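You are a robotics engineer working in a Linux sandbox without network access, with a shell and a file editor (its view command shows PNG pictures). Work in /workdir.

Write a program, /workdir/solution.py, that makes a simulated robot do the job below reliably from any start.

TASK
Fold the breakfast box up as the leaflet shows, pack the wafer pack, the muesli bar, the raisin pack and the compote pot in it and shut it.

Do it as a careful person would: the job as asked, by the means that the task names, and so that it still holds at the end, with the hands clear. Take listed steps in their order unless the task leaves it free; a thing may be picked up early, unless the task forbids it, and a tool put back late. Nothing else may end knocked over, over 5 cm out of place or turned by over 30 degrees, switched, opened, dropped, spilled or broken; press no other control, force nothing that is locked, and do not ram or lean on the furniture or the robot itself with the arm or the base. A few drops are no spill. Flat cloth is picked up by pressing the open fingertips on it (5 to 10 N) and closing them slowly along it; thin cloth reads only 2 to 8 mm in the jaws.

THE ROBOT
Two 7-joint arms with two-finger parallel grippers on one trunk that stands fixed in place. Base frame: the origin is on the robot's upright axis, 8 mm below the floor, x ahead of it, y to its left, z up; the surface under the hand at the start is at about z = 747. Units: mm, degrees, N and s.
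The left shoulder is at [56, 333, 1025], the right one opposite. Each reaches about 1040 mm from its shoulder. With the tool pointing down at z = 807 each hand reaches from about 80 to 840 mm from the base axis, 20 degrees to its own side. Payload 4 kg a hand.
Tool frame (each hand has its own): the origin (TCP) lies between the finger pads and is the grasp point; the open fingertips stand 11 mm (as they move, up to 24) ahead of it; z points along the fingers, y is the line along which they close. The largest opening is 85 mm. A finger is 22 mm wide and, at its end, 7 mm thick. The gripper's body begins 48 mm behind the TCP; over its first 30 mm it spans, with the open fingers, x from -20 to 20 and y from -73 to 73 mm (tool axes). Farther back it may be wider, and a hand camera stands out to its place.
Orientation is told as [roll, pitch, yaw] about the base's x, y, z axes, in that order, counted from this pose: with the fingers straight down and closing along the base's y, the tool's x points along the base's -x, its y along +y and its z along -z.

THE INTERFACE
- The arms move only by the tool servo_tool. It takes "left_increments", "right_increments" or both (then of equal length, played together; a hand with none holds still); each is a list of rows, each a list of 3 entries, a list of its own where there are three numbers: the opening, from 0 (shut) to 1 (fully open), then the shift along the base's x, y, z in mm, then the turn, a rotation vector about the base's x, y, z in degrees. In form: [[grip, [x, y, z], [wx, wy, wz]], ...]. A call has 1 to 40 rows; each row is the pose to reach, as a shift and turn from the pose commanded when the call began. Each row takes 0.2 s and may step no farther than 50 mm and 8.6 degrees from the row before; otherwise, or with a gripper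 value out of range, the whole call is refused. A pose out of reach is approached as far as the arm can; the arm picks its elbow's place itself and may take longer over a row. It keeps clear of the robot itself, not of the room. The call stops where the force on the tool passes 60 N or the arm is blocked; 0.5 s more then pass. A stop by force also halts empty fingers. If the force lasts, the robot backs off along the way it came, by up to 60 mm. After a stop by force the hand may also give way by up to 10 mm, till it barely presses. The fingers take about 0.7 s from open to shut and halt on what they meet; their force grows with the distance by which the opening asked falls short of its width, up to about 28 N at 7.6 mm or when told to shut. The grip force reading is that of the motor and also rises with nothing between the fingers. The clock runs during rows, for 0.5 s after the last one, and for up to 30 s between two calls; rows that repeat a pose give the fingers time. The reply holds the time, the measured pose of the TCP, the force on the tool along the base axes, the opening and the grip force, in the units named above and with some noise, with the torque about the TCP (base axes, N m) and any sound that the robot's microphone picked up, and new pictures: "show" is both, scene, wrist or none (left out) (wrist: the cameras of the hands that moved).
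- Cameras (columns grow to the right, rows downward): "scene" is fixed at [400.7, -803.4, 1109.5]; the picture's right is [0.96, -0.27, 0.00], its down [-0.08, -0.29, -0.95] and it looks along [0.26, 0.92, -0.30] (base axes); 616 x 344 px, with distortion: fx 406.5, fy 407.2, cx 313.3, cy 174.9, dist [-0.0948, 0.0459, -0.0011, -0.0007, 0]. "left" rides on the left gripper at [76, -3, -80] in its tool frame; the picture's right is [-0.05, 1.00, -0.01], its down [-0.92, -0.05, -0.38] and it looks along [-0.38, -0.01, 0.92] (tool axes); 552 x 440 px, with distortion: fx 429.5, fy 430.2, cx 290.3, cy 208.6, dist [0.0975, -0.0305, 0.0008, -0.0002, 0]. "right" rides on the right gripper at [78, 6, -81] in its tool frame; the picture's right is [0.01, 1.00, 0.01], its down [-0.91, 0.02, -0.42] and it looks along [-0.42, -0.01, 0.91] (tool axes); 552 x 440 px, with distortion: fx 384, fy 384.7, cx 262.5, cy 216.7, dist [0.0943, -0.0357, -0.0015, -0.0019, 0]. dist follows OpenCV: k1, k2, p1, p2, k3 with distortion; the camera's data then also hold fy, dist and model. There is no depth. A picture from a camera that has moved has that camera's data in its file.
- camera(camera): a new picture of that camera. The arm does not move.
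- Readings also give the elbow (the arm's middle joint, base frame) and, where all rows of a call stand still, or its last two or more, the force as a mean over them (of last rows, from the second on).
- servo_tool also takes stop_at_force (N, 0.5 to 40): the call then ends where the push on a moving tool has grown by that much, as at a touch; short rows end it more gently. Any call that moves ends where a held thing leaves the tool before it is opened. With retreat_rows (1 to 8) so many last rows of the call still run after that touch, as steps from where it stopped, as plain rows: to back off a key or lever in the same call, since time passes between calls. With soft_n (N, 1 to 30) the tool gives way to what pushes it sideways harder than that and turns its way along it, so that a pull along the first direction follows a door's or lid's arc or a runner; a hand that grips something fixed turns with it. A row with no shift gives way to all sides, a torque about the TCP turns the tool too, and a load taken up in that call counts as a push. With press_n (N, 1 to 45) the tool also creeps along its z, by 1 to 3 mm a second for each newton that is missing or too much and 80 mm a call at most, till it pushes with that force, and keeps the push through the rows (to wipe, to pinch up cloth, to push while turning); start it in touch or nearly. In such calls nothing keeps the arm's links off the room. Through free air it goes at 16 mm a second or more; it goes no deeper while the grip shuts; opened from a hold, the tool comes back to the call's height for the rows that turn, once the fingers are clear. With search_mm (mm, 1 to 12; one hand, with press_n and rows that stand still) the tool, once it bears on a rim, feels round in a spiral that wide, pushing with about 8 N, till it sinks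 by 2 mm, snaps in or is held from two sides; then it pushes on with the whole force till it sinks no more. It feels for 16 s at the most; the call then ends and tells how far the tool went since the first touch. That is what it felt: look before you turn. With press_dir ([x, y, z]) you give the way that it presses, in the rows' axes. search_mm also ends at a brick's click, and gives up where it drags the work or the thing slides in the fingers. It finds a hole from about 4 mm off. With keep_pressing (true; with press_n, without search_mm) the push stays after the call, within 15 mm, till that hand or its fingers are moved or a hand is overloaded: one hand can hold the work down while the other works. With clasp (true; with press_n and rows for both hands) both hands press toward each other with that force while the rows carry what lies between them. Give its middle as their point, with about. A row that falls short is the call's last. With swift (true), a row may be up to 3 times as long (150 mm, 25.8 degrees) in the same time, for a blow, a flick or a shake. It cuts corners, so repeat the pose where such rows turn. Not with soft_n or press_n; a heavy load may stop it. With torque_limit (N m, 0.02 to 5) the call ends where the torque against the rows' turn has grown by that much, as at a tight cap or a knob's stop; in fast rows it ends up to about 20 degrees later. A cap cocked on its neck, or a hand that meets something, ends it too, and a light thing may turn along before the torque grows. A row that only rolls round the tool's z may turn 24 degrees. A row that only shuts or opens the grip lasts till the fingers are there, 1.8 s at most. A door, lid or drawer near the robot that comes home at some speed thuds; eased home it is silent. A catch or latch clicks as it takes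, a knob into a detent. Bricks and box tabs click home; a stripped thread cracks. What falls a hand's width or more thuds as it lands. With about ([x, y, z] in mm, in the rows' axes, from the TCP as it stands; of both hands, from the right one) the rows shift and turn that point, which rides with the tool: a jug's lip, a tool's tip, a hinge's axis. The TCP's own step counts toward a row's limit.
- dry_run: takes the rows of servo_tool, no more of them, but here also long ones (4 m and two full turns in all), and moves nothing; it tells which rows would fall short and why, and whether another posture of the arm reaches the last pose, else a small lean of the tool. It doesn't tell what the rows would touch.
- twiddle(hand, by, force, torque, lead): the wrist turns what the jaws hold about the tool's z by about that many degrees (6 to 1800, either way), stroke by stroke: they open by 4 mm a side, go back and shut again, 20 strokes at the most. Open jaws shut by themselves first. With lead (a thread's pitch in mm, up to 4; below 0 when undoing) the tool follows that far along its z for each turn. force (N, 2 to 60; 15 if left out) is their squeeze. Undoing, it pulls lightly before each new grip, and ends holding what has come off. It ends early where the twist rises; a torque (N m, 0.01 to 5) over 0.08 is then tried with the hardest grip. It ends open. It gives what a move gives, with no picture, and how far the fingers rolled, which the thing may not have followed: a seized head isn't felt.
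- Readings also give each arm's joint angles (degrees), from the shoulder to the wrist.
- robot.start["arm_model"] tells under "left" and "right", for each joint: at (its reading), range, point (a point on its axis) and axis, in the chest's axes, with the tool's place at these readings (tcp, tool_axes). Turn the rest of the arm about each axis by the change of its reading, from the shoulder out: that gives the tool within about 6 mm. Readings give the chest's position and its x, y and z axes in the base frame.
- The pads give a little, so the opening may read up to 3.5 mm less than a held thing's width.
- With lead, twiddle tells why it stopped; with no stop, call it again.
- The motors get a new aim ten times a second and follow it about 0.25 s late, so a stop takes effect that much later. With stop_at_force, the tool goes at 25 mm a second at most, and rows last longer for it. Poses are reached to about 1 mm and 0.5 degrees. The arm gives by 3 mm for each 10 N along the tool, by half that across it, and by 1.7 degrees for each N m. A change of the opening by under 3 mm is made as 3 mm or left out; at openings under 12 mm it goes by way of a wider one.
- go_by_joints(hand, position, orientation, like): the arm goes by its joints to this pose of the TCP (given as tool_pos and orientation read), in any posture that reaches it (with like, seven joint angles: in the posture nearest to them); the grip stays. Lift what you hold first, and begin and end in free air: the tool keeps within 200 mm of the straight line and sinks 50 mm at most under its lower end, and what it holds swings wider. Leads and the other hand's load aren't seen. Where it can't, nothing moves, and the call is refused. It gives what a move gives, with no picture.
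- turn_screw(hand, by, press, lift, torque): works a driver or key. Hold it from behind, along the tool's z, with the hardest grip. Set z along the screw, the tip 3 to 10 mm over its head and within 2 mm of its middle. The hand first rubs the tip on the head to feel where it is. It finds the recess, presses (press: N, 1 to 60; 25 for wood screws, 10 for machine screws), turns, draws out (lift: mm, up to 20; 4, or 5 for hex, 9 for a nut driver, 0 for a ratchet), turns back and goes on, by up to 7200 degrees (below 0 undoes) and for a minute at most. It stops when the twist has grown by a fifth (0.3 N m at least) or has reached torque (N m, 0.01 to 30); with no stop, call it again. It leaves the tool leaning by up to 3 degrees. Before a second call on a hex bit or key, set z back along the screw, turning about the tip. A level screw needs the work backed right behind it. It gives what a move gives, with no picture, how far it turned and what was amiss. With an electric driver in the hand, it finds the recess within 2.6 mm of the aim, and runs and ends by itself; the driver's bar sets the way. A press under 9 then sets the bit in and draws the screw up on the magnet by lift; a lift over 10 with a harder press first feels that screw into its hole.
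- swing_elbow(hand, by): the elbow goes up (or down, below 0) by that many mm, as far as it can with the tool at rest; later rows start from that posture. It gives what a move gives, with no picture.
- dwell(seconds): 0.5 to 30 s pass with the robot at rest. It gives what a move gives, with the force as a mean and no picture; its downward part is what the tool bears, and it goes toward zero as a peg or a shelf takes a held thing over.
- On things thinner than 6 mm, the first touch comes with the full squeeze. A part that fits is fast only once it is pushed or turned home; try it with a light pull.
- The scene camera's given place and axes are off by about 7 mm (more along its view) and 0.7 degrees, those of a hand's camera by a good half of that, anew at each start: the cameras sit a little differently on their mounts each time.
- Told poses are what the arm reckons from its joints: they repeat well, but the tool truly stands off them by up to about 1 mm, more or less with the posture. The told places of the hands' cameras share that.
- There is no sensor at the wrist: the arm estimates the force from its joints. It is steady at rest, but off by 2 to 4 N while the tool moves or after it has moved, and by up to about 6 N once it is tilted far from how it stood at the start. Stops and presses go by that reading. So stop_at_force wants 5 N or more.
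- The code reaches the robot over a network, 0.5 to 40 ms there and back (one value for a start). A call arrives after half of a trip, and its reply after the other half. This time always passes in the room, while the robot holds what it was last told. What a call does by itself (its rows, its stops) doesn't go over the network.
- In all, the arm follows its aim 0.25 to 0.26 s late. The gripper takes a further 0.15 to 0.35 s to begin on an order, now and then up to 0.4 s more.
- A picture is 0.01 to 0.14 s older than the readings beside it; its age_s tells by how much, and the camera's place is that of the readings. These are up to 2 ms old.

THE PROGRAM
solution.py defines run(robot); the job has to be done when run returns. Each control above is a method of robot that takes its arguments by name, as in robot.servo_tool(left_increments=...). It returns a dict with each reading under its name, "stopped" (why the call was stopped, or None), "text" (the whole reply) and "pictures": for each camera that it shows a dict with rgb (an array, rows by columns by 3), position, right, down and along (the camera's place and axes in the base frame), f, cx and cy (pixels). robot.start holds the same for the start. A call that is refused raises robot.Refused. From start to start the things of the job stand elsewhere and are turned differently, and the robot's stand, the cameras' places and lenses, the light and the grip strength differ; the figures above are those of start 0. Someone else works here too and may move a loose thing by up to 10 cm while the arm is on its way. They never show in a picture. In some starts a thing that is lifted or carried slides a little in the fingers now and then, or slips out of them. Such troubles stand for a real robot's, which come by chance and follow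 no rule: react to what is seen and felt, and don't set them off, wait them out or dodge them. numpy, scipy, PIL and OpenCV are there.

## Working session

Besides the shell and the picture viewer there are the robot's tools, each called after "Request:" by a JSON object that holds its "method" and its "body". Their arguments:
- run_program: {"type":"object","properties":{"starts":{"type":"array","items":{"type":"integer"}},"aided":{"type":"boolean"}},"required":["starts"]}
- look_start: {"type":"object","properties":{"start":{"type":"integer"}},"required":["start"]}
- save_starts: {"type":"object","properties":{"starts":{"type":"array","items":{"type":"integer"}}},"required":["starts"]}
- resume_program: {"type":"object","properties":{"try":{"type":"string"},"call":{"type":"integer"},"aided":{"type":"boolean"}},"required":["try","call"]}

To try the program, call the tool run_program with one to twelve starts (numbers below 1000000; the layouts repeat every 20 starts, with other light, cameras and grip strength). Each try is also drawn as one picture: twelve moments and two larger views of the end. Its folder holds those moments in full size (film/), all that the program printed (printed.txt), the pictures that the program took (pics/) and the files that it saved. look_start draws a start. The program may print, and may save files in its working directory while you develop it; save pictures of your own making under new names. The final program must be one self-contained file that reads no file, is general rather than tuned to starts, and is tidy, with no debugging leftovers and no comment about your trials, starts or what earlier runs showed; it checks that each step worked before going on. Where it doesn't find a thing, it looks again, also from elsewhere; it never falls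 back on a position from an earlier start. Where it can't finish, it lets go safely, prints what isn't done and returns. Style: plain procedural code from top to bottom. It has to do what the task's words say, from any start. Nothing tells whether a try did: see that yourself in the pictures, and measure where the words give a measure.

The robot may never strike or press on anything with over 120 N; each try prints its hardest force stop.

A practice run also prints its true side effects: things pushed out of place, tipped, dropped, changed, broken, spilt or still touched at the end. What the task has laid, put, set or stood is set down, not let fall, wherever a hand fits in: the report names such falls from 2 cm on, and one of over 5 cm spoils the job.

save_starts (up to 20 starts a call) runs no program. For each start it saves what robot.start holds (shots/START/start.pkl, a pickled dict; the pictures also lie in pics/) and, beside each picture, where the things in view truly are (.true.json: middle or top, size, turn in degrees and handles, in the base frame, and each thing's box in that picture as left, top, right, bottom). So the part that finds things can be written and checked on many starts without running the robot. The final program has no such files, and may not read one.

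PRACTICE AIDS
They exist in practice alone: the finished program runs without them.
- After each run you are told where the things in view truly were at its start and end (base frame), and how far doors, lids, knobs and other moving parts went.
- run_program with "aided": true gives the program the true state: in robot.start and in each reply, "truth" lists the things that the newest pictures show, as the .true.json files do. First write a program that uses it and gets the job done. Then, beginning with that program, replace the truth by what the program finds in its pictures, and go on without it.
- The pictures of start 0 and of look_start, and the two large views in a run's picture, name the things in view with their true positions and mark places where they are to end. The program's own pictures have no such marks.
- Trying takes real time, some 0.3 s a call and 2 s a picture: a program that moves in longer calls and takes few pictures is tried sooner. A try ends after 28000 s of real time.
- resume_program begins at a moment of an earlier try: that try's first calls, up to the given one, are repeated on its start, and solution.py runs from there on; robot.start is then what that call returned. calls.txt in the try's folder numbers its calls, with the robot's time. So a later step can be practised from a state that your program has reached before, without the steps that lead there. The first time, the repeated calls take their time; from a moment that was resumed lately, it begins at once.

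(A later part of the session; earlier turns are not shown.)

Request:
{"method": "run_program", "body": {"starts": [230,231,232,233,234,235,236,237,238,239], "aided": true}}

```text
start 230: the program ran to its end; ended at 1079 s after 602 calls; force stops 0; side effects: none; picture: runs/073_start230/film.png
truly, at the start (base frame, mm): breakfast box middle [465.0, -18.0, 748.0], turned 180.0 degrees; wafer pack middle [352.0, 321.0, 757.0], turned 93.0 degrees; breakfast box inside top [465.0, -20.0, 749.0], turned 180.0 degrees; muesli bar middle [638.0, 262.0, 755.0], turned 2.0 degrees; raisin pack middle [282.0, -214.0, 757.0], turned -127.0 degrees; compote pot middle [463.0, -476.0, 758.0], turned -58.0 degrees; breakfast box inner wall middle [466.0, 154.0, 748.0], turned to -0.0 degrees (shut 90.0, open 0.0); breakfast box wall top middle [466.0, 125.0, 748.0], turned to -0.0 degrees (shut 90.0, open 0.0); breakfast box front wall middle [466.0, 95.0, 748.0], turned to -0.0 degrees (shut 90.0, open 0.0); breakfast box left front ear middle [589.0, 94.0, 748.0], turned to -0.0 degrees (shut 90.0, open 0.0); breakfast box lid middle [463.0, -239.0, 748.0], turned to 0.0 degrees (shut 90.0, open 0.0); breakfast box lid flap middle [463.0, -343.0, 748.0], turned to 0.0 degrees (shut 90.0, open 0.0); breakfast box left lid wing middle [576.0, -244.0, 748.0], turned to 0.0 degrees (shut 90.0, open 0.0); breakfast box right front ear middle [343.0, 95.0, 748.0], turned to -0.0 degrees (shut 90.0, open 0.0); breakfast box back wall middle [464.0, -131.0, 748.0], turned to -0.0 degrees (shut 90.0, open 0.0); breakfast box right lid wing middle [351.0, -242.0, 748.0], turned to 0.0 degrees (shut 90.0, open 0.0)
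truly, at the end (base frame, mm): breakfast box middle [419.0, 91.0, 748.0], turned -177.0 degrees; short divider middle [382.0, -751.0, 770.0], turned -5.0 degrees; breakfast box wall top middle [416.0, 175.0, 801.0], turned to 88.2 degrees (shut 90.0, open 0.0); breakfast box front wall middle [415.0, 178.0, 775.0], turned to 89.5 degrees (shut 90.0, open 0.0); long divider middle [392.0, -791.0, 770.0], turned -5.0 degrees; breakfast box inner wall middle [416.0, 171.0, 775.0], turned to 91.0 degrees (shut 90.0, open 0.0); breakfast box lid flap middle [416.0, 166.0, 778.0], turned to 87.2 degrees (shut 90.0, open 0.0)
truly, parts that move: breakfast box inner wall turns from 90 (shut) to 0 (open) degrees: -0 at the start, -0 to 107 on the way, 91 at the end; breakfast box wall top turns from 90 (shut) to 0 (open) degrees: -0 at the start, -0.1 to 108.3 on the way, 88.2 at the end; breakfast box front wall turns from 90 (shut) to 0 (open) degrees: -0 at the start, -0 to 90.8 on the way, 89.5 at the end; breakfast box left front ear turns from 90 (shut) to 0 (open) degrees: -0 at the start, -28.3 to 145.2 on the way, 89.6 at the end; breakfast box lid turns from 90 (shut) to 0 (open) degrees: 0 at the start, -1.1 to 92.5 on the way, 92.5 at the end; breakfast box lid flap turns from 90 (shut) to 0 (open) degrees: 0 at the start, 0 to 114.7 on the way, 87.2 at the end; breakfast box left lid wing turns from 90 (shut) to 0 (open) degrees: 0 at the start, 0 to 169.8 on the way, 97.6 at the end; breakfast box right front ear turns from 90 (shut) to 0 (open) degrees: -0 at the start, -44.4 to 149.2 on the way, 89.6 at the end

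start 231: the program ran to its end; ended at 935 s after 517 calls; force stops 0; side effects: none; picture: runs/073_start231/film.png
truly, at the start (base frame, mm): breakfast box middle [405.0, -5.0, 742.0], turned 174.0 degrees; wafer pack middle [370.0, 458.0, 752.0], turned -25.0 degrees; breakfast box inside top [405.0, -6.0, 743.0], turned 174.0 degrees; muesli bar middle [555.0, 366.0, 750.0], turned 61.0 degrees; raisin pack middle [431.0, -482.0, 750.0], turned 74.0 degrees; compote pot middle [517.0, -421.0, 753.0], turned 38.0 degrees; breakfast box inner wall middle [422.0, 167.0, 742.0], turned to -0.0 degrees (shut 90.0, open 0.0); breakfast box wall top middle [419.0, 138.0, 742.0], turned to -0.0 degrees (shut 90.0, open 0.0); breakfast box left front ear middle [539.0, 95.0, 742.0], turned to -0.0 degrees (shut 90.0, open 0.0); breakfast box front wall middle [416.0, 108.0, 742.0], turned to -0.0 degrees (shut 90.0, open 0.0); breakfast box back wall middle [394.0, -117.0, 742.0], turned to -0.0 degrees (shut 90.0, open 0.0); breakfast box left back ear middle [516.0, -129.0, 742.0], turned to 0.0 degrees (shut 90.0, open 0.0); breakfast box lid middle [383.0, -225.0, 742.0], turned to 0.0 degrees (shut 90.0, open 0.0); breakfast box right front ear middle [294.0, 120.0, 742.0], turned to -0.0 degrees (shut 90.0, open 0.0); breakfast box left lid wing middle [494.0, -239.0, 742.0], turned to 0.0 degrees (shut 90.0, open 0.0); breakfast box left side middle [527.0, -17.0, 742.0], turned to 0.0 degrees (shut 90.0, open 0.0)
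truly, at the end (base frame, mm): breakfast box middle [428.0, 90.0, 742.0], turned -179.0 degrees; short divider middle [453.0, -658.0, 765.0], turned -1.0 degrees; long divider middle [452.0, -699.0, 765.0], turned -1.0 degrees; short divider middle [452.0, -741.0, 765.0], turned -1.0 degrees; divider holder middle [452.0, -741.0, 749.0], turned -91.0 degrees; breakfast box wall top middle [427.0, 173.0, 795.0], turned to 86.7 degrees (shut 90.0, open 0.0); long divider middle [451.0, -782.0, 765.0], turned -1.0 degrees; breakfast box front wall middle [427.0, 176.0, 768.0], turned to 89.5 degrees (shut 90.0, open 0.0); breakfast box left front ear middle [494.0, 174.0, 769.0], turned to 89.6 degrees (shut 90.0, open 0.0); breakfast box inner wall middle [427.0, 169.0, 769.0], turned to 92.5 degrees (shut 90.0, open 0.0); breakfast box lid flap middle [427.0, 165.0, 771.0], turned to 87.0 degrees (shut 90.0, open 0.0); short divider middle [450.0, -823.0, 765.0], turned -1.0 degrees
truly, parts that move: breakfast box inner wall turns from 90 (shut) to 0 (open) degrees: -0 at the start, -0 to 109.1 on the way, 92.5 at the end; breakfast box wall top turns from 90 (shut) to 0 (open) degrees: -0 at the start, -0.1 to 105.3 on the way, 86.7 at the end; breakfast box left front ear turns from 90 (shut) to 0 (open) degrees: -0 at the start, -29.7 to 147.9 on the way, 89.6 at the end; breakfast box front wall turns from 90 (shut) to 0 (open) degrees: -0 at the start, -0 to 91 on the way, 89.5 at the end; breakfast box back wall turns from 90 (shut) to 0 (open) degrees: -0 at the start, -2.3 to 90.4 on the way, 87.7 at the end; breakfast box left back ear turns from 90 (shut) to 0 (open) degrees: 0 at the start, -29.7 to 148.3 on the way, 89.6 at the end; breakfast box lid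 turns from 90 (shut) to 0 (open) degrees: 0 at the start, -1 to 92.7 on the way, 92.7 at the end; breakfast box right front ear turns from 90 (shut) to 0 (open) degrees: -0 at the start, -42.3 to 147.4 on the way, 89.6 at the end

start 232: the program ran to its end; ended at 956 s after 528 calls; force stops 0; side effects: none; picture: runs/073_start232/film.png
truly, at the start (base frame, mm): breakfast box middle [499.0, 10.0, 745.0], turned 148.0 degrees; wafer pack middle [441.0, 233.0, 755.0], turned 24.0 degrees; breakfast box inside top [498.0, 9.0, 746.0], turned 148.0 degrees; muesli bar middle [475.0, -463.0, 752.0], turned -77.0 degrees; raisin pack middle [720.0, 238.0, 754.0], turned 65.0 degrees; compote pot middle [324.0, -443.0, 754.0], turned 43.0 degrees; breakfast box right front ear middle [455.0, 171.0, 745.0], turned to -0.0 degrees (shut 90.0, open 0.0); breakfast box wall top middle [576.0, 131.0, 745.0], turned to -0.0 degrees (shut 90.0, open 0.0); breakfast box inner wall middle [591.0, 156.0, 745.0], turned to -0.0 degrees (shut 90.0, open 0.0); breakfast box left lid wing middle [474.0, -240.0, 745.0], turned to 0.0 degrees (shut 90.0, open 0.0); breakfast box front wall middle [560.0, 106.0, 745.0], turned to -0.0 degrees (shut 90.0, open 0.0); breakfast box leaflet middle [785.0, -264.0, 876.0], turned -88.0 degrees; breakfast box left back ear middle [543.0, -151.0, 745.0], turned to 0.0 degrees (shut 90.0, open 0.0); breakfast box right side middle [395.0, 76.0, 745.0], turned to 0.0 degrees (shut 90.0, open 0.0); breakfast box lid middle [381.0, -177.0, 745.0], turned to 0.0 degrees (shut 90.0, open 0.0); breakfast box left front ear middle [663.0, 40.0, 745.0], turned to -0.0 degrees (shut 90.0, open 0.0)
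truly, at the end (base frame, mm): breakfast box middle [438.0, 99.0, 745.0], turned -179.0 degrees; breakfast box wall top middle [436.0, 183.0, 798.0], turned to 88.9 degrees (shut 90.0, open 0.0); breakfast box front wall middle [436.0, 186.0, 771.0], turned to 89.5 degrees (shut 90.0, open 0.0); breakfast box inner wall middle [436.0, 179.0, 772.0], turned to 90.3 degrees (shut 90.0, open 0.0); breakfast box lid flap middle [436.0, 174.0, 774.0], turned to 86.9 degrees (shut 90.0, open 0.0); short divider middle [393.0, -806.0, 765.0], turned -6.0 degrees; breakfast box leaflet middle [785.0, -264.0, 876.0], turned -88.0 degrees
truly, parts that move: breakfast box right front ear turns from 90 (shut) to 0 (open) degrees: -0 at the start, -47.7 to 144.6 on the way, 89.6 at the end; breakfast box wall top turns from 90 (shut) to 0 (open) degrees: -0 at the start, -0.1 to 105.9 on the way, 88.9 at the end; breakfast box inner wall turns from 90 (shut) to 0 (open) degrees: -0 at the start, -0 to 108.7 on the way, 90.3 at the end; breakfast box left lid wing turns from 90 (shut) to 0 (open) degrees: 0 at the start, 0 to 167.5 on the way, 96.2 at the end; breakfast box front wall turns from 90 (shut) to 0 (open) degrees: -0 at the start, -0 to 90.9 on the way, 89.5 at the end; breakfast box left back ear turns from 90 (shut) to 0 (open) degrees: 0 at the start, -27.9 to 146.5 on the way, 89.5 at the end; breakfast box right side turns from 90 (shut) to 0 (open) degrees: 0 at the start, 0 to 151.8 on the way, 89.4 at the end; breakfast box lid turns from 90 (shut) to 0 (open) degrees: 0 at the start, -1.1 to 92.8 on the way, 92.8 at the end

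start 233: the program ran to its end; ended at 1097 s after 616 calls; force stops 0; side effects: none; picture: runs/073_start233/film.png
truly, at the start (base frame, mm): breakfast box middle [585.0, -25.0, 750.0], turned -151.0 degrees; wafer pack middle [500.0, 309.0, 760.0], turned 135.0 degrees; breakfast box inside top [585.0, -27.0, 751.0], turned -151.0 degrees; muesli bar middle [699.0, 400.0, 757.0], turned -57.0 degrees; raisin pack middle [934.0, -457.0, 759.0], turned -133.0 degrees; compote pot middle [528.0, -305.0, 761.0], turned -145.0 degrees; breakfast box inner wall middle [502.0, 126.0, 750.0], turned to -0.0 degrees (shut 90.0, open 0.0); breakfast box wall top middle [516.0, 100.0, 750.0], turned to -0.0 degrees (shut 90.0, open 0.0); breakfast box front wall middle [531.0, 74.0, 750.0], turned to -0.0 degrees (shut 90.0, open 0.0); breakfast box right front ear middle [423.0, 15.0, 750.0], turned to -0.0 degrees (shut 90.0, open 0.0); breakfast box right side middle [476.0, -84.0, 750.0], turned to 0.0 degrees (shut 90.0, open 0.0); breakfast box right back ear middle [530.0, -183.0, 750.0], turned to 0.0 degrees (shut 90.0, open 0.0); breakfast box left front ear middle [639.0, 132.0, 750.0], turned to -0.0 degrees (shut 90.0, open 0.0); breakfast box right lid wing middle [593.0, -277.0, 750.0], turned to 0.0 degrees (shut 90.0, open 0.0); breakfast box back wall middle [639.0, -125.0, 750.0], turned to -0.0 degrees (shut 90.0, open 0.0); breakfast box left side middle [693.0, 33.0, 750.0], turned to 0.0 degrees (shut 90.0, open 0.0)
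truly, at the end (base frame, mm): breakfast box middle [538.0, 93.0, 750.0], turned -175.0 degrees; breakfast box wall top middle [531.0, 176.0, 803.0], turned to 86.5 degrees (shut 90.0, open 0.0); breakfast box front wall middle [531.0, 180.0, 776.0], turned to 89.5 degrees (shut 90.0, open 0.0); breakfast box inner wall middle [532.0, 172.0, 777.0], turned to 92.7 degrees (shut 90.0, open 0.0); breakfast box lid flap middle [532.0, 168.0, 779.0], turned to 87.0 degrees (shut 90.0, open 0.0); short divider middle [703.0, -699.0, 772.0], turned 6.0 degrees; long divider middle [707.0, -738.0, 772.0], turned 6.0 degrees
truly, parts that move: breakfast box inner wall turns from 90 (shut) to 0 (open) degrees: -0 at the start, -0 to 109 on the way, 92.7 at the end; breakfast box wall top turns from 90 (shut) to 0 (open) degrees: -0 at the start, -0.1 to 104.5 on the way, 86.5 at the end; breakfast box front wall turns from 90 (shut) to 0 (open) degrees: -0 at the start, -0 to 90.9 on the way, 89.5 at the end; breakfast box right front ear turns from 90 (shut) to 0 (open) degrees: -0 at the start, -41.8 to 147.8 on the way, 89.6 at the end; breakfast box right side turns from 90 (shut) to 0 (open) degrees: 0 at the start, 0 to 150.3 on the way, 89.4 at the end; breakfast box right back ear turns from 90 (shut) to 0 (open) degrees: 0 at the start, -41.8 to 147.3 on the way, 89.5 at the end; breakfast box left front ear turns from 90 (shut) to 0 (open) degrees: -0 at the start, -27.9 to 145.2 on the way, 89.6 at the end; breakfast box right lid wing turns from 90 (shut) to 0 (open) degrees: 0 at the start, 0 to 164.5 on the way, 95.1 at the end

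start 234: the program ran to its end; ended at 946 s after 525 calls; force stops 0; side effects: none; picture: runs/073_start234/film.png
truly, at the start (base frame, mm): breakfast box middle [625.0, 19.0, 741.0], turned 6.0 degrees; wafer pack middle [509.0, 422.0, 750.0], turned -103.0 degrees; breakfast box inside top [625.0, 21.0, 742.0], turned 6.0 degrees; muesli bar middle [788.0, 447.0, 749.0], turned -15.0 degrees; raisin pack middle [680.0, -413.0, 750.0], turned -67.0 degrees; compote pot middle [437.0, -31.0, 751.0], turned 27.0 degrees; breakfast box left front ear middle [515.0, -105.0, 741.0], turned to -0.0 degrees (shut 90.0, open 0.0); breakfast box wall top middle [640.0, -123.0, 741.0], turned to -0.0 degrees (shut 90.0, open 0.0); breakfast box front wall middle [637.0, -93.0, 741.0], turned to -0.0 degrees (shut 90.0, open 0.0); breakfast box inner wall middle [643.0, -152.0, 741.0], turned to -0.0 degrees (shut 90.0, open 0.0); breakfast box left side middle [503.0, 6.0, 741.0], turned to 0.0 degrees (shut 90.0, open 0.0); breakfast box left lid wing middle [489.0, 231.0, 741.0], turned to 0.0 degrees (shut 90.0, open 0.0); breakfast box right front ear middle [759.0, -80.0, 741.0], turned to -0.0 degrees (shut 90.0, open 0.0); breakfast box lid flap middle [591.0, 342.0, 741.0], turned to 0.0 degrees (shut 90.0, open 0.0); breakfast box lid middle [602.0, 239.0, 741.0], turned to 0.0 degrees (shut 90.0, open 0.0); breakfast box left back ear middle [491.0, 118.0, 741.0], turned to 0.0 degrees (shut 90.0, open 0.0)
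truly, at the end (base frame, mm): breakfast box middle [503.0, -102.0, 741.0], turned -1.0 degrees; short divider middle [602.0, -618.0, 762.0], turned 0.0 degrees; long divider middle [602.0, -655.0, 762.0], turned 0.0 degrees; short divider middle [603.0, -693.0, 762.0], turned 0.0 degrees; divider holder middle [603.0, -693.0, 747.0], turned -90.0 degrees; breakfast box wall top middle [501.0, -185.0, 794.0], turned to 85.8 degrees (shut 90.0, open 0.0); long divider middle [603.0, -730.0, 762.0], turned 0.0 degrees; breakfast box front wall middle [501.0, -189.0, 767.0], turned to 89.5 degrees (shut 90.0, open 0.0); breakfast box inner wall middle [501.0, -181.0, 768.0], turned to 93.4 degrees (shut 90.0, open 0.0); short divider middle [603.0, -768.0, 762.0], turned 0.0 degrees
truly, parts that move: breakfast box left front ear turns from 90 (shut) to 0 (open) degrees: -0 at the start, -28.2 to 144.3 on the way, 89.6 at the end; breakfast box wall top turns from 90 (shut) to 0 (open) degrees: -0 at the start, -0.1 to 101.8 on the way, 85.8 at the end; breakfast box front wall turns from 90 (shut) to 0 (open) degrees: -0 at the start, -0 to 90.6 on the way, 89.5 at the end; breakfast box inner wall turns from 90 (shut) to 0 (open) degrees: -0 at the start, -0 to 108.7 on the way, 93.4 at the end; breakfast box left side turns from 90 (shut) to 0 (open) degrees: 0 at the start, 0 to 147 on the way, 89 at the end; breakfast box left lid wing turns from 90 (shut) to 0 (open) degrees: 0 at the start, 0 to 164.4 on the way, 94.9 at the end; breakfast box right front ear turns from 90 (shut) to 0 (open) degrees: -0 at the start, -31.2 to 146.2 on the way, 89.6 at the end; breakfast box lid flap turns from 90 (shut) to 0 (open) degrees: 0 at the start, 0 to 118.4 on the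 way, 87 at the end

start 235: the program ran to its end; ended at 1062 s after 588 calls; force stops 0; side effects: none; picture: runs/073_start235/film.png
truly, at the start (base frame, mm): breakfast box middle [673.0, 116.0, 732.0], turned 130.0 degrees; wafer pack middle [554.0, 357.0, 742.0], turned 101.0 degrees; breakfast box inside top [672.0, 115.0, 734.0], turned 130.0 degrees; muesli bar middle [666.0, 336.0, 741.0], turned -139.0 degrees; raisin pack middle [744.0, -443.0, 741.0], turned 76.0 degrees; compote pot middle [489.0, -300.0, 744.0], turned -87.0 degrees; breakfast box lid flap middle [423.0, -91.0, 732.0], turned to 0.0 degrees (shut 90.0, open 0.0); breakfast box right back ear middle [508.0, 139.0, 732.0], turned to 0.0 degrees (shut 90.0, open 0.0); breakfast box right side middle [594.0, 211.0, 732.0], turned to 0.0 degrees (shut 90.0, open 0.0); breakfast box left lid wing middle [572.0, -114.0, 732.0], turned to 0.0 degrees (shut 90.0, open 0.0); breakfast box lid middle [503.0, -25.0, 732.0], turned to 0.0 degrees (shut 90.0, open 0.0); breakfast box right lid wing middle [428.0, 59.0, 732.0], turned to 0.0 degrees (shut 90.0, open 0.0); breakfast box right front ear middle [681.0, 283.0, 732.0], turned to -0.0 degrees (shut 90.0, open 0.0); breakfast box back wall middle [586.0, 44.0, 732.0], turned to -0.0 degrees (shut 90.0, open 0.0); breakfast box left back ear middle [665.0, -51.0, 732.0], turned to 0.0 degrees (shut 90.0, open 0.0); breakfast box front wall middle [760.0, 188.0, 732.0], turned to -0.0 degrees (shut 90.0, open 0.0)
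truly, at the end (base frame, mm): breakfast box middle [541.0, 99.0, 732.0], turned -179.0 degrees; short divider middle [554.0, -678.0, 757.0], turned -7.0 degrees; long divider middle [548.0, -721.0, 757.0], turned -7.0 degrees; breakfast box wall top middle [539.0, 183.0, 786.0], turned to 87.2 degrees (shut 90.0, open 0.0); short divider middle [543.0, -763.0, 757.0], turned -7.0 degrees; divider holder middle [543.0, -763.0, 739.0], turned -97.0 degrees; breakfast box front wall middle [538.0, 186.0, 759.0], turned to 89.5 degrees (shut 90.0, open 0.0); breakfast box inner wall middle [539.0, 179.0, 760.0], turned to 92.0 degrees (shut 90.0, open 0.0); breakfast box lid flap middle [539.0, 175.0, 761.0], turned to 89.1 degrees (shut 90.0, open 0.0); long divider middle [538.0, -806.0, 757.0], turned -7.0 degrees; breakfast box left front ear middle [606.0, 184.0, 759.0], turned to 89.6 degrees (shut 90.0, open 0.0)
truly, parts that move: breakfast box lid flap turns from 90 (shut) to 0 (open) degrees: 0 at the start, 0 to 115.8 on the way, 89.1 at the end; breakfast box right back ear turns from 90 (shut) to 0 (open) degrees: 0 at the start, -34.1 to 147.5 on the way, 89.6 at the end; breakfast box right side turns from 90 (shut) to 0 (open) degrees: 0 at the start, 0 to 148.4 on the way, 89.3 at the end; breakfast box left lid wing turns from 90 (shut) to 0 (open) degrees: 0 at the start, 0 to 170.3 on the way, 98.4 at the end; breakfast box lid turns from 90 (shut) to 0 (open) degrees: 0 at the start, -1 to 91 on the way, 91 at the end; breakfast box right lid wing turns from 90 (shut) to 0 (open) degrees: 0 at the start, 0 to 163.7 on the way, 94.7 at the end; breakfast box right front ear turns from 90 (shut) to 0 (open) degrees: -0 at the start, -34.2 to 146.4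 on the way, 89.6 at the end; breakfast box back wall turns from 90 (shut) to 0 (open) degrees: -0 at the start, -2.3 to 90.5 on the way, 89.6 at the end

start 236: the program ran to its end; ended at 1136 s after 624 calls; force stops 0; side effects: none; picture: runs/073_start236/film.png
truly, at the start (base frame, mm): breakfast box middle [491.0, -156.0, 737.0], turned 28.0 degrees; wafer pack middle [521.0, 221.0, 747.0], turned 79.0 degrees; breakfast box inside top [490.0, -155.0, 739.0], turned 28.0 degrees; muesli bar middle [444.0, 237.0, 745.0], turned 83.0 degrees; raisin pack middle [497.0, -434.0, 746.0], turned -145.0 degrees; compote pot middle [344.0, -370.0, 748.0], turned 0.0 degrees; breakfast box right lid wing middle [487.0, 95.0, 737.0], turned to 0.0 degrees (shut 90.0, open 0.0); breakfast box right back ear middle [548.0, 0.0, 737.0], turned to 0.0 degrees (shut 90.0, open 0.0); breakfast box lid middle [388.0, 40.0, 737.0], turned to -0.0 degrees (shut 90.0, open 0.0); short divider middle [539.0, -639.0, 761.0], turned -3.0 degrees; breakfast box back wall middle [438.0, -56.0, 737.0], turned to -0.0 degrees (shut 90.0, open 0.0); breakfast box right side middle [600.0, -99.0, 737.0], turned to 0.0 degrees (shut 90.0, open 0.0); breakfast box lid flap middle [341.0, 132.0, 737.0], turned to 0.0 degrees (shut 90.0, open 0.0); breakfast box inner wall middle [571.0, -309.0, 737.0], turned to -0.0 degrees (shut 90.0, open 0.0); long divider middle [536.0, -680.0, 761.0], turned -3.0 degrees; breakfast box left front ear middle [434.0, -313.0, 737.0], turned to -0.0 degrees (shut 90.0, open 0.0)
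truly, at the end (base frame, mm): breakfast box middle [464.0, -104.0, 737.0], turned 0.0 degrees; short divider middle [539.0, -639.0, 761.0], turned -3.0 degrees; long divider middle [536.0, -680.0, 761.0], turned -3.0 degrees; short divider middle [534.0, -722.0, 761.0], turned -3.0 degrees; divider holder middle [534.0, -722.0, 744.0], turned -93.0 degrees; breakfast box wall top middle [464.0, -187.0, 790.0], turned to 87.5 degrees (shut 90.0, open 0.0); long divider middle [532.0, -764.0, 761.0], turned -3.0 degrees; breakfast box front wall middle [464.0, -191.0, 764.0], turned to 89.5 degrees (shut 90.0, open 0.0); breakfast box inner wall middle [464.0, -183.0, 764.0], turned to 91.8 degrees (shut 90.0, open 0.0); breakfast box lid flap middle [464.0, -179.0, 767.0], turned to 87.4 degrees (shut 90.0, open 0.0); breakfast box right front ear middle [532.0, -187.0, 764.0], turned to 89.6 degrees (shut 90.0, open 0.0); short divider middle [530.0, -806.0, 761.0], turned -3.0 degrees
truly, parts that move: breakfast box right lid wing turns from 90 (shut) to 0 (open) degrees: 0 at the start, 0 to 169.6 on the way, 97.6 at the end; breakfast box right back ear turns from 90 (shut) to 0 (open) degrees: 0 at the start, -30.9 to 146.6 on the way, 89.5 at the end; breakfast box lid turns from 90 (shut) to 0 (open) degrees: -0 at the start, -1 to 92.4 on the way, 92.4 at the end; breakfast box back wall turns from 90 (shut) to 0 (open) degrees: -0 at the start, -2.2 to 90.5 on the way, 87.9 at the end; breakfast box right side turns from 90 (shut) to 0 (open) degrees: 0 at the start, 0 to 147.7 on the way, 89.3 at the end; breakfast box lid flap turns from 90 (shut) to 0 (open) degrees: 0 at the start, -0.1 to 124.6 on the way, 87.4 at the end; breakfast box inner wall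 turns from 90 (shut) to 0 (open) degrees: -0 at the start, -0 to 109.2 on the way, 91.8 at the end; breakfast box left front ear turns from 90 (shut) to 0 (open) degrees: -0 at the start, -37.1 to 146.4 on the way, 89.6 at the end

start 237: the program ran to its end; ended at 1061 s after 595 calls; force stops 0; side effects: none; picture: runs/073_start237/film.png
truly, at the start (base frame, mm): breakfast box middle [605.0, -75.0, 746.0], turned 171.0 degrees; wafer pack middle [728.0, 220.0, 756.0], turned 166.0 degrees; breakfast box inside top [604.0, -77.0, 748.0], turned 171.0 degrees; muesli bar middle [592.0, 304.0, 754.0], turned 50.0 degrees; raisin pack middle [509.0, -491.0, 754.0], turned 155.0 degrees; compote pot middle [685.0, -435.0, 757.0], turned 136.0 degrees; breakfast box right front ear middle [501.0, 55.0, 746.0], turned to -0.0 degrees (shut 90.0, open 0.0); breakfast box inner wall middle [632.0, 95.0, 746.0], turned to -0.0 degrees (shut 90.0, open 0.0); breakfast box wall top middle [628.0, 66.0, 746.0], turned to -0.0 degrees (shut 90.0, open 0.0); breakfast box front wall middle [623.0, 37.0, 746.0], turned to -0.0 degrees (shut 90.0, open 0.0); breakfast box right lid wing middle [458.0, -279.0, 746.0], turned to 0.0 degrees (shut 90.0, open 0.0); breakfast box right side middle [483.0, -56.0, 746.0], turned to 0.0 degrees (shut 90.0, open 0.0); breakfast box right back ear middle [465.0, -167.0, 746.0], turned to 0.0 degrees (shut 90.0, open 0.0); breakfast box lid middle [569.0, -294.0, 746.0], turned to 0.0 degrees (shut 90.0, open 0.0); breakfast box back wall middle [587.0, -187.0, 746.0], turned to -0.0 degrees (shut 90.0, open 0.0); breakfast box left front ear middle [744.0, 16.0, 746.0], turned to -0.0 degrees (shut 90.0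, open 0.0)
truly, at the end (base frame, mm): breakfast box middle [541.0, 104.0, 746.0], turned -178.0 degrees; breakfast box wall top middle [538.0, 187.0, 800.0], turned to 85.0 degrees (shut 90.0, open 0.0); breakfast box front wall middle [538.0, 191.0, 773.0], turned to 89.5 degrees (shut 90.0, open 0.0); breakfast box inner wall middle [538.0, 184.0, 774.0], turned to 94.2 degrees (shut 90.0, open 0.0); breakfast box lid flap middle [538.0, 179.0, 776.0], turned to 87.0 degrees (shut 90.0, open 0.0); breakfast box left front ear middle [605.0, 190.0, 773.0], turned to 89.6 degrees (shut 90.0, open 0.0)
truly, parts that move: breakfast box right front ear turns from 90 (shut) to 0 (open) degrees: -0 at the start, -37.4 to 147.1 on the way, 89.6 at the end; breakfast box inner wall turns from 90 (shut) to 0 (open) degrees: -0 at the start, -0 to 108.6 on the way, 94.2 at the end; breakfast box wall top turns from 90 (shut) to 0 (open) degrees: -0 at the start, -0.2 to 100.6 on the way, 85 at the end; breakfast box front wall turns from 90 (shut) to 0 (open) degrees: -0 at the start, -0 to 90.6 on the way, 89.5 at the end; breakfast box right lid wing turns from 90 (shut) to 0 (open) degrees: 0 at the start, 0 to 163.6 on the way, 94.5 at the end; breakfast box right side turns from 90 (shut) to 0 (open) degrees: 0 at the start, -0.1 to 149.2 on the way, 89.4 at the end; breakfast box right back ear turns from 90 (shut) to 0 (open) degrees: 0 at the start, -37.4 to 147 on the way, 89.6 at the end; breakfast box lid turns from 90 (shut) to 0 (open) degrees: 0 at the start, -1 to 92.7 on the way, 92.7 at the end

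start 238: the program ran to its end; ended at 1055 s after 598 calls; force stops 0; side effects: none; picture: runs/073_start238/film.png
truly, at the start (base frame, mm): breakfast box middle [518.0, 2.0, 737.0], turned -156.0 degrees; wafer pack middle [515.0, 346.0, 747.0], turned 79.0 degrees; breakfast box inside top [519.0, 0.0, 739.0], turned -156.0 degrees; muesli bar middle [676.0, 288.0, 745.0], turned 130.0 degrees; raisin pack middle [570.0, -390.0, 746.0], turned -51.0 degrees; compote pot middle [491.0, -400.0, 748.0], turned -36.0 degrees; breakfast box right lid wing middle [508.0, -249.0, 737.0], turned to 0.0 degrees (shut 90.0, open 0.0); breakfast box right back ear middle [453.0, -152.0, 737.0], turned to 0.0 degrees (shut 90.0, open 0.0); breakfast box lid middle [610.0, -200.0, 737.0], turned to 0.0 degrees (shut 90.0, open 0.0); breakfast box back wall middle [565.0, -101.0, 737.0], turned to -0.0 degrees (shut 90.0, open 0.0); breakfast box lid flap middle [652.0, -294.0, 737.0], turned to 0.0 degrees (shut 90.0, open 0.0); breakfast box inner wall middle [447.0, 159.0, 737.0], turned to -0.0 degrees (shut 90.0, open 0.0); breakfast box wall top middle [459.0, 132.0, 737.0], turned to -0.0 degrees (shut 90.0, open 0.0); breakfast box right side middle [406.0, -49.0, 737.0], turned to 0.0 degrees (shut 90.0, open 0.0); breakfast box front wall middle [471.0, 105.0, 737.0], turned to -0.0 degrees (shut 90.0, open 0.0); breakfast box right front ear middle [360.0, 53.0, 737.0], turned to -0.0 degrees (shut 90.0, open 0.0)
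truly, at the end (base frame, mm): breakfast box middle [463.0, 90.0, 737.0], turned -176.0 degrees; short divider middle [579.0, -659.0, 762.0], turned 1.0 degrees; long divider middle [580.0, -701.0, 762.0], turned 1.0 degrees; short divider middle [581.0, -744.0, 762.0], turned 1.0 degrees; breakfast box wall top middle [457.0, 173.0, 791.0], turned to 82.6 degrees (shut 90.0, open 0.0); divider holder middle [581.0, -744.0, 745.0], turned -89.0 degrees; breakfast box front wall middle [457.0, 176.0, 764.0], turned to 89.5 degrees (shut 90.0, open 0.0); breakfast box left front ear middle [525.0, 178.0, 764.0], turned to 89.6 degrees (shut 90.0, open 0.0); breakfast box inner wall middle [458.0, 169.0, 765.0], turned to 96.6 degrees (shut 90.0, open 0.0); breakfast box lid flap middle [458.0, 166.0, 767.0], turned to 89.7 degrees (shut 90.0, open 0.0); long divider middle [582.0, -787.0, 762.0], turned 1.0 degrees
truly, parts that move: breakfast box right lid wing turns from 90 (shut) to 0 (open) degrees: 0 at the start, 0 to 164.7 on the way, 95.3 at the end; breakfast box right back ear turns from 90 (shut) to 0 (open) degrees: 0 at the start, -36.2 to 147.5 on the way, 89.6 at the end; breakfast box lid turns from 90 (shut) to 0 (open) degrees: 0 at the start, -1.1 to 90.5 on the way, 90.5 at the end; breakfast box back wall turns from 90 (shut) to 0 (open) degrees: -0 at the start, -2.3 to 90.5 on the way, 90 at the end; breakfast box lid flap turns from 90 (shut) to 0 (open) degrees: 0 at the start, 0 to 112.7 on the way, 89.7 at the end; breakfast box inner wall turns from 90 (shut) to 0 (open) degrees: -0 at the start, -0 to 108.8 on the way, 96.6 at the end; breakfast box wall top turns from 90 (shut) to 0 (open) degrees: -0 at the start, -0.1 to 103.8 on the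 way, 82.6 at the end; breakfast box right side turns from 90 (shut) to 0 (open) degrees: 0 at the start, 0 to 148.9 on the way, 89.3 at the end

start 239: the program ran to its end; ended at 1089 s after 626 calls; force stops 0; side effects: none; picture: runs/073_start239/film.png
truly, at the start (base frame, mm): breakfast box middle [547.0, 88.0, 739.0], turned 154.0 degrees; wafer pack middle [617.0, 370.0, 749.0], turned -118.0 degrees; breakfast box inside top [546.0, 86.0, 741.0], turned 154.0 degrees; muesli bar middle [519.0, 426.0, 747.0], turned -151.0 degrees; raisin pack middle [514.0, -483.0, 749.0], turned 138.0 degrees; compote pot middle [653.0, -235.0, 750.0], turned 94.0 degrees; breakfast box lid middle [451.0, -111.0, 739.0], turned to 0.0 degrees (shut 90.0, open 0.0); breakfast box right front ear middle [485.0, 243.0, 739.0], turned to -0.0 degrees (shut 90.0, open 0.0); breakfast box lid flap middle [406.0, -205.0, 739.0], turned to 0.0 degrees (shut 90.0, open 0.0); breakfast box left lid wing middle [551.0, -163.0, 739.0], turned to 0.0 degrees (shut 90.0, open 0.0); breakfast box right lid wing middle [348.0, -66.0, 739.0], turned to 0.0 degrees (shut 90.0, open 0.0); breakfast box right side middle [436.0, 141.0, 739.0], turned to 0.0 degrees (shut 90.0, open 0.0); breakfast box back wall middle [498.0, -14.0, 739.0], turned to -0.0 degrees (shut 90.0, open 0.0); breakfast box front wall middle [596.0, 190.0, 739.0], turned to -0.0 degrees (shut 90.0, open 0.0); breakfast box wall top middle [609.0, 217.0, 739.0], turned to -0.0 degrees (shut 90.0, open 0.0); breakfast box inner wall middle [622.0, 244.0, 739.0], turned to -0.0 degrees (shut 90.0, open 0.0)
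truly, at the end (base frame, mm): breakfast box middle [467.0, 100.0, 739.0], turned -178.0 degrees; short divider middle [517.0, -670.0, 761.0], turned 1.0 degrees; long divider middle [517.0, -710.0, 761.0], turned 1.0 degrees; breakfast box wall top middle [465.0, 183.0, 792.0], turned to 87.2 degrees (shut 90.0, open 0.0); divider holder middle [518.0, -749.0, 746.0], turned -89.0 degrees; breakfast box front wall middle [465.0, 186.0, 766.0], turned to 89.5 degrees (shut 90.0, open 0.0); breakfast box inner wall middle [465.0, 179.0, 766.0], turned to 92.0 degrees (shut 90.0, open 0.0); breakfast box lid flap middle [465.0, 175.0, 769.0], turned to 87.0 degrees (shut 90.0, open 0.0)
truly, parts that move: breakfast box lid turns from 90 (shut) to 0 (open) degrees: 0 at the start, -1 to 92.7 on the way, 92.7 at the end; breakfast box right front ear turns from 90 (shut) to 0 (open) degrees: -0 at the start, -37.4 to 147.7 on the way, 89.6 at the end; breakfast box lid flap turns from 90 (shut) to 0 (open) degrees: 0 at the start, 0 to 109.5 on the way, 87 at the end; breakfast box left lid wing turns from 90 (shut) to 0 (open) degrees: 0 at the start, 0 to 168.8 on the way, 96.8 at the end; breakfast box right lid wing turns from 90 (shut) to 0 (open) degrees: 0 at the start, 0 to 165.4 on the way, 94.9 at the end; breakfast box right side turns from 90 (shut) to 0 (open) degrees: 0 at the start, 0 to 149.2 on the way, 89.3 at the end; breakfast box back wall turns from 90 (shut) to 0 (open) degrees: -0 at the start, -2.2 to 88 on the way, 87.7 at the end; breakfast box front wall turns from 90 (shut) to 0 (open) degrees: -0 at the start, -0 to 91 on the way, 89.5 at the end
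```

```bash
cd /workdir; ./R 073; for d in runs/07[23]_*; do echo -n "${d: -3} "; grep -E '^b look_at_box:20<unhold' $d/log.txt | tail -1 | cut -c28-130; grep -E 'm take_front_wall:3<fold_wings|m tilt_box:1<fold_wings' $d/log.txt | sed 's/.*t=[0-9]* /      /' | tr '\n' ' '; echo -n ' roll:'; grep -E 'm roll_front_wall:2[46]' $d/log.txt | sed 's/.* o/ o/' | tr '\n' ' '; echo; done
```

```text
073_start230 shut_lid c602 t=1079 w(-53,0) m(63,2) r(9,-45) c(9,20) picks7 finds0 minq0.82 A 85,87,83,83,87,81,44,42,49,98,96,27,27 shutq
073_start231 shut_lid c517 t=935 w(-54,2) m(62,2) r(8,-48) c(7,18) picks6 finds0 minq0.83 A 85,88,84,85,86,81,45,44,52,100,98,28,28 shutq
073_start232 shut_lid c528 t=956 w(-52,-0) m(65,-2) r(12,-46) c(12,21) picks5 finds0 minq0.91 A 85,87,83,87,83,82,44,39,51,99,96,27,28 shutq
    !! slide_blank:17 right hand out of reach, (row 1: joint 4 at its end ; short by 29.0 mm and 1.0 degrees)
    !! slide_blank:19 right hand out of reach, (row 1: joint 4 at its end ; short by 3.0 mm and 1.0 degrees)
073_start233 shut_lid c616 t=1097 w(-54,-1) m(61,-2) r(6,-49) c(5,18) picks8 finds0 minq0.73 A 86,82,83,85,85,81,44,36,50,96,95,28,28 shutq
    !! set_down:7<park:12 stopped in row 7 (right hand): the force 
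    !! look_at_box:18<slide_blank:9 right hand out of reach, (row 1: joint 4 at its end ; short by 29.0 mm and 3.0 degrees)
073_start234 shut_lid c525 t=946 w(-53,-0) m(64,1) r(9,-49) c(8,19) picks6 finds0 minq0.77 A 86,82,82,85,81,81,44,37,52,97,96,29,29 shutq
    !! survey:13 right hand out of reach, (row 12: joint 4, 6 at its end ; short by 20.0 mm and 3.0 degrees)
    !! set_down:7<park:12 stopped in row 7 (right hand): the force 
073_start235 shut_lid c588 t=1062 w(-54,1) m(59,1) r(5,-46) c(6,20) picks7 finds0 minq0.40 A 87,84,82,82,86,81,44,45,51,98,96,29,27 shutq
    !! survey:13 left hand out of reach, (row 10: joint 4 at its end ; short by 8.0 mm and 10.0 degrees)
    !! set_down:7<park:12 stopped in row 7 (right hand): the force 
073_start236 shut_lid c624 t=1136 w(-57,3) m(59,2) r(3,-49) c(4,17) picks7 finds1 minq0.85 A 84,86,81,83,84,82,44,38,50,100,97,26,27 shutq
073_start237 shut_lid c595 t=1061 w(-55,1) m(62,1) r(6,-45) c(6,22) picks6 finds0 minq0.80 A 84,84,84,82,86,83,45,37,51,98,97,22,22 shutq
    !! survey:13 left hand out of reach, (row 10: joint 4, 6 at its end ; short by 6.0 mm and 6.0 degrees)
073_start238 shut_lid c598 t=1055 w(-55,4) m(61,2) r(6,-46) c(6,20) picks8 finds0 minq0.81 A 84,83,86,83,85,81,43,46,50,98,96,24,27 shutq
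073_start239 shut_lid c626 t=1089 w(-55,0) m(60,0) r(3,-48) c(4,18) picks7 finds0 minq0.82 A 86,86,81,83,86,82,45,38,52,97,97,24,25 shutq
    !! set_down:7<park:12 stopped in row 7 (right hand): the force 
    !! set_down:7<pack:11 stopped in row 7 (right hand): the force 
220 308 q=0.95 [488.5, 99.6, 360.6] Bw=31 box[0.4, -12.6, 44.2] -0.6 tilt31
      l[-0.2, 42.2, 116.8] F[0, 1, 0] o9.6 g30       l[0.6, 83.0, 35.6] F[-2, -1, 0] o9.6 g30  roll: o9.1 g25  o9.1 g25 
221 419 q=0.92 [477.6, 81.0, 360.5] box[0.4, 0.0, 0.5] 0.5
      l[-0.6, 83.3, 35.4] F[0, 2, -2] o9.7 g21       l[-0.7, 83.4, 35.4] F[-1, 3, -2] o9.7 g22  roll: o24.8 g20  o19.5 g17  o9.2 g18 
222 393 q=0.86 [511.1, -77.6, 179.8] box[0.9, -2.6, -0.6] 0.2
      r[0.6, 81.1, 40.6] F[-1, 1, 2] o10.0 g22       r[0.5, 80.6, 40.1] F[-3, -2, 13] o9.6 g22  roll: o22.0 g17  o9.2 g22 
223 297 q=0.87 [534.9, 84.5, 361.2] box[0.1, 0.5, -0.4] -0.2
      l[-0.5, 82.3, 35.9] F[-1, 0, 0] o9.6 g24       l[-0.5, 82.3, 36.0] F[-1, 0, 0] o9.6 g24  roll: o20.4 g23  o9.2 g18 
224 372 q=0.94 [527.5, 98.8, 1.9] Bw=30 box[0.0, -13.8, 44.5] 0.1 tilt30
      l[-0.0, 39.7, 117.7] F[-1, 1, 1] o10.0 g28       l[0.4, 82.5, 36.6] F[0, -1, 8] o9.5 g28  roll: o9.2 g20  o9.2 g24 
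225 348 q=0.91 [540.1, 96.9, 359.9] Bw=30 box[-0.0, -12.9, 44.1] 0.1 tilt30
      l[-0.5, 41.7, 117.4] F[0, 0, 1] o9.6 g26       l[-0.1, 83.5, 36.0] F[0, 1, 2] o9.6 g25  roll: o23.2 g21  o17.9 g20  o8.8 g14 
226 268 q=0.82 [471.8, 95.5, 1.9] box[0.2, -2.6, -0.2] 0.1
      l[-0.3, 80.8, 42.8] F[0, 0, 1] o10.1 g30       l[0.4, 81.1, 42.2] F[-4, -2, 16] o9.7 g30  roll: o9.4 g26  o9.4 g26 
227 334 q=0.60 [515.2, 93.1, 360.8] box[-0.3, -9.1, 43.2] 0.2 tilt30
      l[0.1, 16.1, 140.5] F[-1, -3, 0] o0.0 g26       l[0.3, 77.5, 49.5] F[-5, -5, 24] o0.0 g26  roll: o9.2 g25  o9.2 g25 
228 377 q=0.96 [464.0, 92.7, 360.3] box[0.9, -12.7, 44.4] -0.3 tilt31
      l[0.6, 41.6, 116.8] F[-1, -1, 0] o9.7 g35       l[-0.0, 83.2, 35.4] F[0, 0, 1] o9.7 g35  roll: o10.4 g19  o9.1 g31 
229 343 q=0.86 [479.6, 86.9, 359.8] box[-0.6, 0.1, -0.3] 0.2
      l[-0.1, 82.4, 35.7] F[-2, -1, 0] o9.7 g20       l[-0.1, 82.4, 35.8] F[-2, -1, 0] o9.7 g21  roll: o22.7 g16  o15.9 g12  o9.2 g16 
230 340 q=0.82 [426.1, 86.4, 1.5] box[-0.2, -3.4, -0.1] 0.5
      l[0.1, 81.4, 42.4] F[-2, 1, 0] o10.1 g43       l[0.3, 81.5, 42.0] F[-4, -1, 14] o9.4 g43  roll: o9.1 g20  o9.1 g20 
231 300 q=0.88 [435.2, 84.7, 359.9] Lid=22 box[0.8, 0.3, -0.3] 0.1
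      l[-0.6, 82.7, 35.4] F[0, 1, 1] o9.6 g36       l[-0.6, 82.7, 35.5] F[0, -1, 0] o9.6 g36  roll: o9.2 g25  o9.2 g26 
232 294 q=0.94 [449.6, 94.8, 360.4] box[-1.6, 0.2, 0.1] 0.6
      l[1.2, 82.9, 36.6] F[1, 0, 0] o9.6 g29       l[1.2, 82.9, 36.6] F[1, 0, 0] o9.6 g28  roll: o9.2 g26  o9.2 g26 
233 340 q=0.91 [542.9, 87.6, 3.7] Bw=30 box[1.2, -14.7, 43.7] -0.7 tilt30
      l[0.8, 40.2, 118.3] F[3, -1, 0] o9.6 g32       l[1.0, 82.9, 36.5] F[0, -1, 2] o9.6 g32  roll: o9.2 g26  o9.2 g26 
234 283 q=0.90 [511.1, -90.1, 179.8] box[-0.1, -3.1, 0.2] 0.2
      r[0.6, 81.7, 38.7] F[-1, 1, 1] o10.1 g32       r[1.3, 81.9, 38.6] F[-1, -1, 7] o9.4 g32  roll: o9.1 g30  o9.1 g29 
235 361 q=0.95 [547.3, 95.7, 360.4] Bw=30 box[0.6, -13.7, 43.6] -0.4 tilt30
      l[0.2, 41.2, 116.1] F[0, -3, 1] o9.6 g35       l[-0.2, 83.1, 34.8] F[0, -2, 2] o9.6 g34  roll: o9.1 g24  o9.1 g23 
236 396 q=0.96 [467.7, -98.0, 181.0] box[0.4, -1.0, -0.2] -0.0
      r[0.8, 82.7, 37.4] F[2, 1, 0] o9.6 g36       r[0.8, 82.6, 37.0] F[2, 0, 7] o9.6 g36  roll: o9.2 g28  o9.2 g28 
237 350 q=0.92 [545.1, 97.6, 360.9] Bw=30 box[0.8, -2.6, -1.1] -0.9
      l[0.5, 82.5, 38.7] F[-2, -2, -1] o9.9 g24       l[0.1, 82.8, 38.1] F[-2, -2, 4] o9.7 g24  roll: o9.2 g16  o9.2 g17 
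238 365 q=0.86 [471.4, 85.9, 3.1] Bw=30 box[0.5, -0.9, -0.6] -0.1
      l[-1.2, 82.6, 36.0] F[-1, 1, -2] o9.7 g42       l[-1.2, 82.6, 36.0] F[-1, 1, -2] o9.7 g42  roll: o9.2 g35  o9.2 g35 
239 352 q=0.82 [473.3, 93.9, 360.7] Lid=22 box[0.7, -0.9, -0.3] 0.3
      l[0.8, 82.5, 38.8] F[0, 0, 2] o10.1 g24       l[1.3, 83.0, 38.5] F[0, 0, 6] o9.8 g24  roll: o9.4 g19  o9.4 g19 
```

```bash
cd /workdir && ./F measure folded fit_box search_box; grep -nE '^b .*q=0\.[0-5]' -B2 -A4 runs/073_start235/log.txt | cut -c1-170 | tail -30; for d in runs/068_*; do grep -E 'm roll_front_wall' $d/log.txt | tail -9 | head -5 | sed 's/.* o/ o/' | tr '\n' ' '; echo; done
```

```text
def measure(pic, name, least, most):
    """The angle of that panel's crease at which its outline, with all that hangs on it, lies best on the picture's edges
    and on the dashes that the flutes make along a cut."""
    names, card, scores = [name], card_map(pic), {}
    for other, (parent, *_) in PANELS.items():
        names += [other] * (parent in names)
    for angle in np.arange(least, most, 1.0):
        S["angles"][name] = angle
        _, pixels, normals = rim_points(pic, names)
        edge = np.max([contrast(pic, pixels + k * normals, normals) for k in (-1.5, -0.5, 0.5)], 0)
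        flutes = contrast(pic, pixels - 2 * normals, normals[:, ::-1] * [1, -1])
        fits = (np.minimum(edge / 0.08, 1) + np.minimum(flutes / 0.04, 1)) * (sample(card, pixels - 2.5 * normals) > 0.4) - 0.5
        scores[angle] = (fits * sample(pic["open"], pixels)).sum()
    S["angles"][name] = max(scores, key=scores.get)
    return S["angles"][name]

def folded(angles):
    """For each panel its corners in the box frame: first those of the outer face, then those of the inner."""
    frames, corners = {None: (np.eye(3), np.zeros(3))}, {}
    angles = {**angles, "back wall": max(angles.get("back wall", 0), angles.get("base", 0))}
    for name, (parent, out, at, outline) in PANELS.items():
        turn, shift = frames[parent]
        if angles.get(name):
            step, pivot = rot(np.cross(out, W), angles[name]), out * at + 1.5 * W
            turn, shift = turn @ step, shift + turn @ (pivot - step @ pivot)
        frames[name] = turn, shift
        corners[name] = np.array([(*p, w) for w in (0, 3) for p in outline]) @ turn.T + shift
    return corners

def fit_box(pics, cameras=(), searches=(14, 6, 3), height=False):
    """Fits the box's place and its loose creases to its outline; also the mounts of these cameras and the table's height if asked.
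    Gives the share of the outline that was found where it should be, or 0 if too little of it is in view."""
    loose = [name for name, angle in S["angles"].items() if abs(angle) > 3 and name not in S["locked"]]
    expected = np.r_[S["box"], S["table"], [S["angles"][name] for name in loose], np.zeros(6 * len(cameras))]
    stiff = np.r_[0.1, 0.1, 0.3, 0.1, [0.3] * len(loose), [0.6, 0.6, 0.6, 0.3, 0.3, 0.3] * len(cameras)]
    x = np.concatenate([expected[:4 + len(loose)], *[S["fix"][c] for c in cameras]])

    def misses(x):
        S["table"] = x[3] if height else expected[3]
        set_box(*x[:3])
        S["angles"].update(zip(loose, x[4:]))
        S["fix"].update(zip(cameras, x[4 + len(loose):].reshape(-1, 6).copy()))
        corners = box_corners()
        return np.concatenate([((project(corrected(p), m[0] @ corners) - m[1]) * m[2]).sum(1) for p, m in zip(pics, matches)])

    for search in searches:
        matches = [outline_matches(corrected(p), search) for p in pics]
        if sum(len(m[0]) for m in matches) < 25:
            return 0.0
        for _ in range(4):
            slopes = np.column_stack([misses(x + 0.01 * e) for e in np.eye(len(x))])
            off = misses(x)
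            weight = 1 / np.sqrt(1 + (off / (search / 5)) ** 2)
            slopes = np.vstack([(slopes - off[:, None]) / 0.01 * weight[:, None], np.diag(stiff)])
            x = x - np.linalg.lstsq(slopes, np.r_[off * weight, stiff * (x - expected)], rcond=None)[0]
        off = misses(x)
    doubt = np.sqrt(np.diag(np.linalg.inv(slopes.T @ slopes))[:3]) * [1, 1, 2.5]
    return (doubt.max() < 1 or bool(cameras)) * (np.abs(off) < 1.5).sum() / sum(m[3] for m in matches)

def search_box(pics, yaws):
    """Puts the box where its shadow, as each camera would cast it on the table, covers the card best."""
    cell, (x0, y0, _) = 5, S["box"]
    grid = level_grid((x0, y0), (650, 750), cell, S["table"])
    maps = []
    for pic in pics:
        pixels = project(pic, grid)
        maps.append(sample((2 * np.clip(2 * card_map(pic) - 0.5, 0, 1) - 1) * pic["open"], pixels))
    best, solids = (-np.inf, None), folded(S["angles"]).values()
    for yaw in yaws:
        set_box(x0, y0, yaw)
        score = 0
        for pic, seen in zip(pics, maps) if any(S["angles"].values()) else [(pics[0], np.clip(sum(maps), -1, 1))]:
            eye = pic["position"] - S["origin"]
            cast = [eye + (c @ S["axes"].T - eye) * eye[2] / np.maximum(eye[2] - c[:, 2:], 20) for c in solids]
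            mask = draw_solids((161, 161), [c[:, 1::-1] / cell + 80 for c in cast])
            pattern = 2.5 * mask - 1.5 * cv2.dilate(mask, np.ones((9, 9))) - 0.6 * cv2.erode(mask, np.ones((13, 13)))
            score = score + cv2.matchTemplate(seen, pattern, cv2.TM_CCORR)
        i, j = np.unravel_index(score.argmax(), score.shape)
        best = max(best, (score[i, j], (*grid[i + 80, j + 80, :2], yaw)))
    set_box(*best[1])

102-m slide_blank:25 c174 t=286 l[-0.6, 49.8, 112.8] F[-2, -1, 0] o0.0 g28 r[-0.6, -319.8, 113.2] F[0, -1, -1] o0.0 g28
103-m look_at_box:18<slide_blank:9 c175 t=288 r[34.6, -204.6, 294.9] F[0, -1, -3] o85.3 g0
104:b look_at_box:20<slide_blank:9 c176 q=0.40 [573.9, 106.7, 352.0] box[1.1, 0.4, -0.4] -1.0
105-b look_at_box:25<slide_blank:9 c176 q=0.78 [574.8, 106.9, 350.5] box[0.2, 0.1, -0.4] 0.5
106-m look_at_box:18<slide_blank:9 c177 t=289 r[40.9, -148.2, 328.1] F[0, 0, -1] o85.3 g0
107-b look_at_box:20<slide_blank:9 c178 q=0.86 [575.6, 106.6, 350.5] box[-0.7, 0.3, -0.4] 0.5
108-m slide_blank:17 c179 t=292 l[-0.9, 164.2, 17.5] F[-1, -2, -1] o0.0 g28
 o37.6 g1  o24.8 g3  o27.2 g1  o9.2 g19  o9.2 g20 
 o36.9 g5  o23.7 g4  o28.3 g6  o9.1 g30  o9.1 g28 
 o36.8 g1  o26.7 g2  o28.1 g6  o9.3 g28  o9.3 g28 
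 o38.0 g2  o27.6 g3  o28.9 g6  o19.6 g18  o9.1 g18 
 o36.8 g2  o25.6 g3  o27.5 g9  o20.4 g30  o9.2 g34 
 o38.0 g1  o26.8 g2  o27.9 g4  o20.3 g19  o9.1 g21 
 o37.2 g2  o25.9 g2  o28.3 g3  o21.1 g17  o9.2 g10 
 o37.2 g2  o27.6 g4  o28.0 g7  o9.2 g20  o9.2 g19 
 o37.3 g1  o24.8 g3  o26.7 g9  o20.5 g36  o9.2 g18 
 o37.6 g1  o26.4 g2  o28.0 g8  o9.2 g34  o9.2 g34 
 o26.1 g3  o27.9 g8  o21.9 g24  o17.1 g17  o9.3 g28 
 o37.3 g1  o27.1 g2  o28.7 g6  o11.2 g17  o9.2 g27 
```

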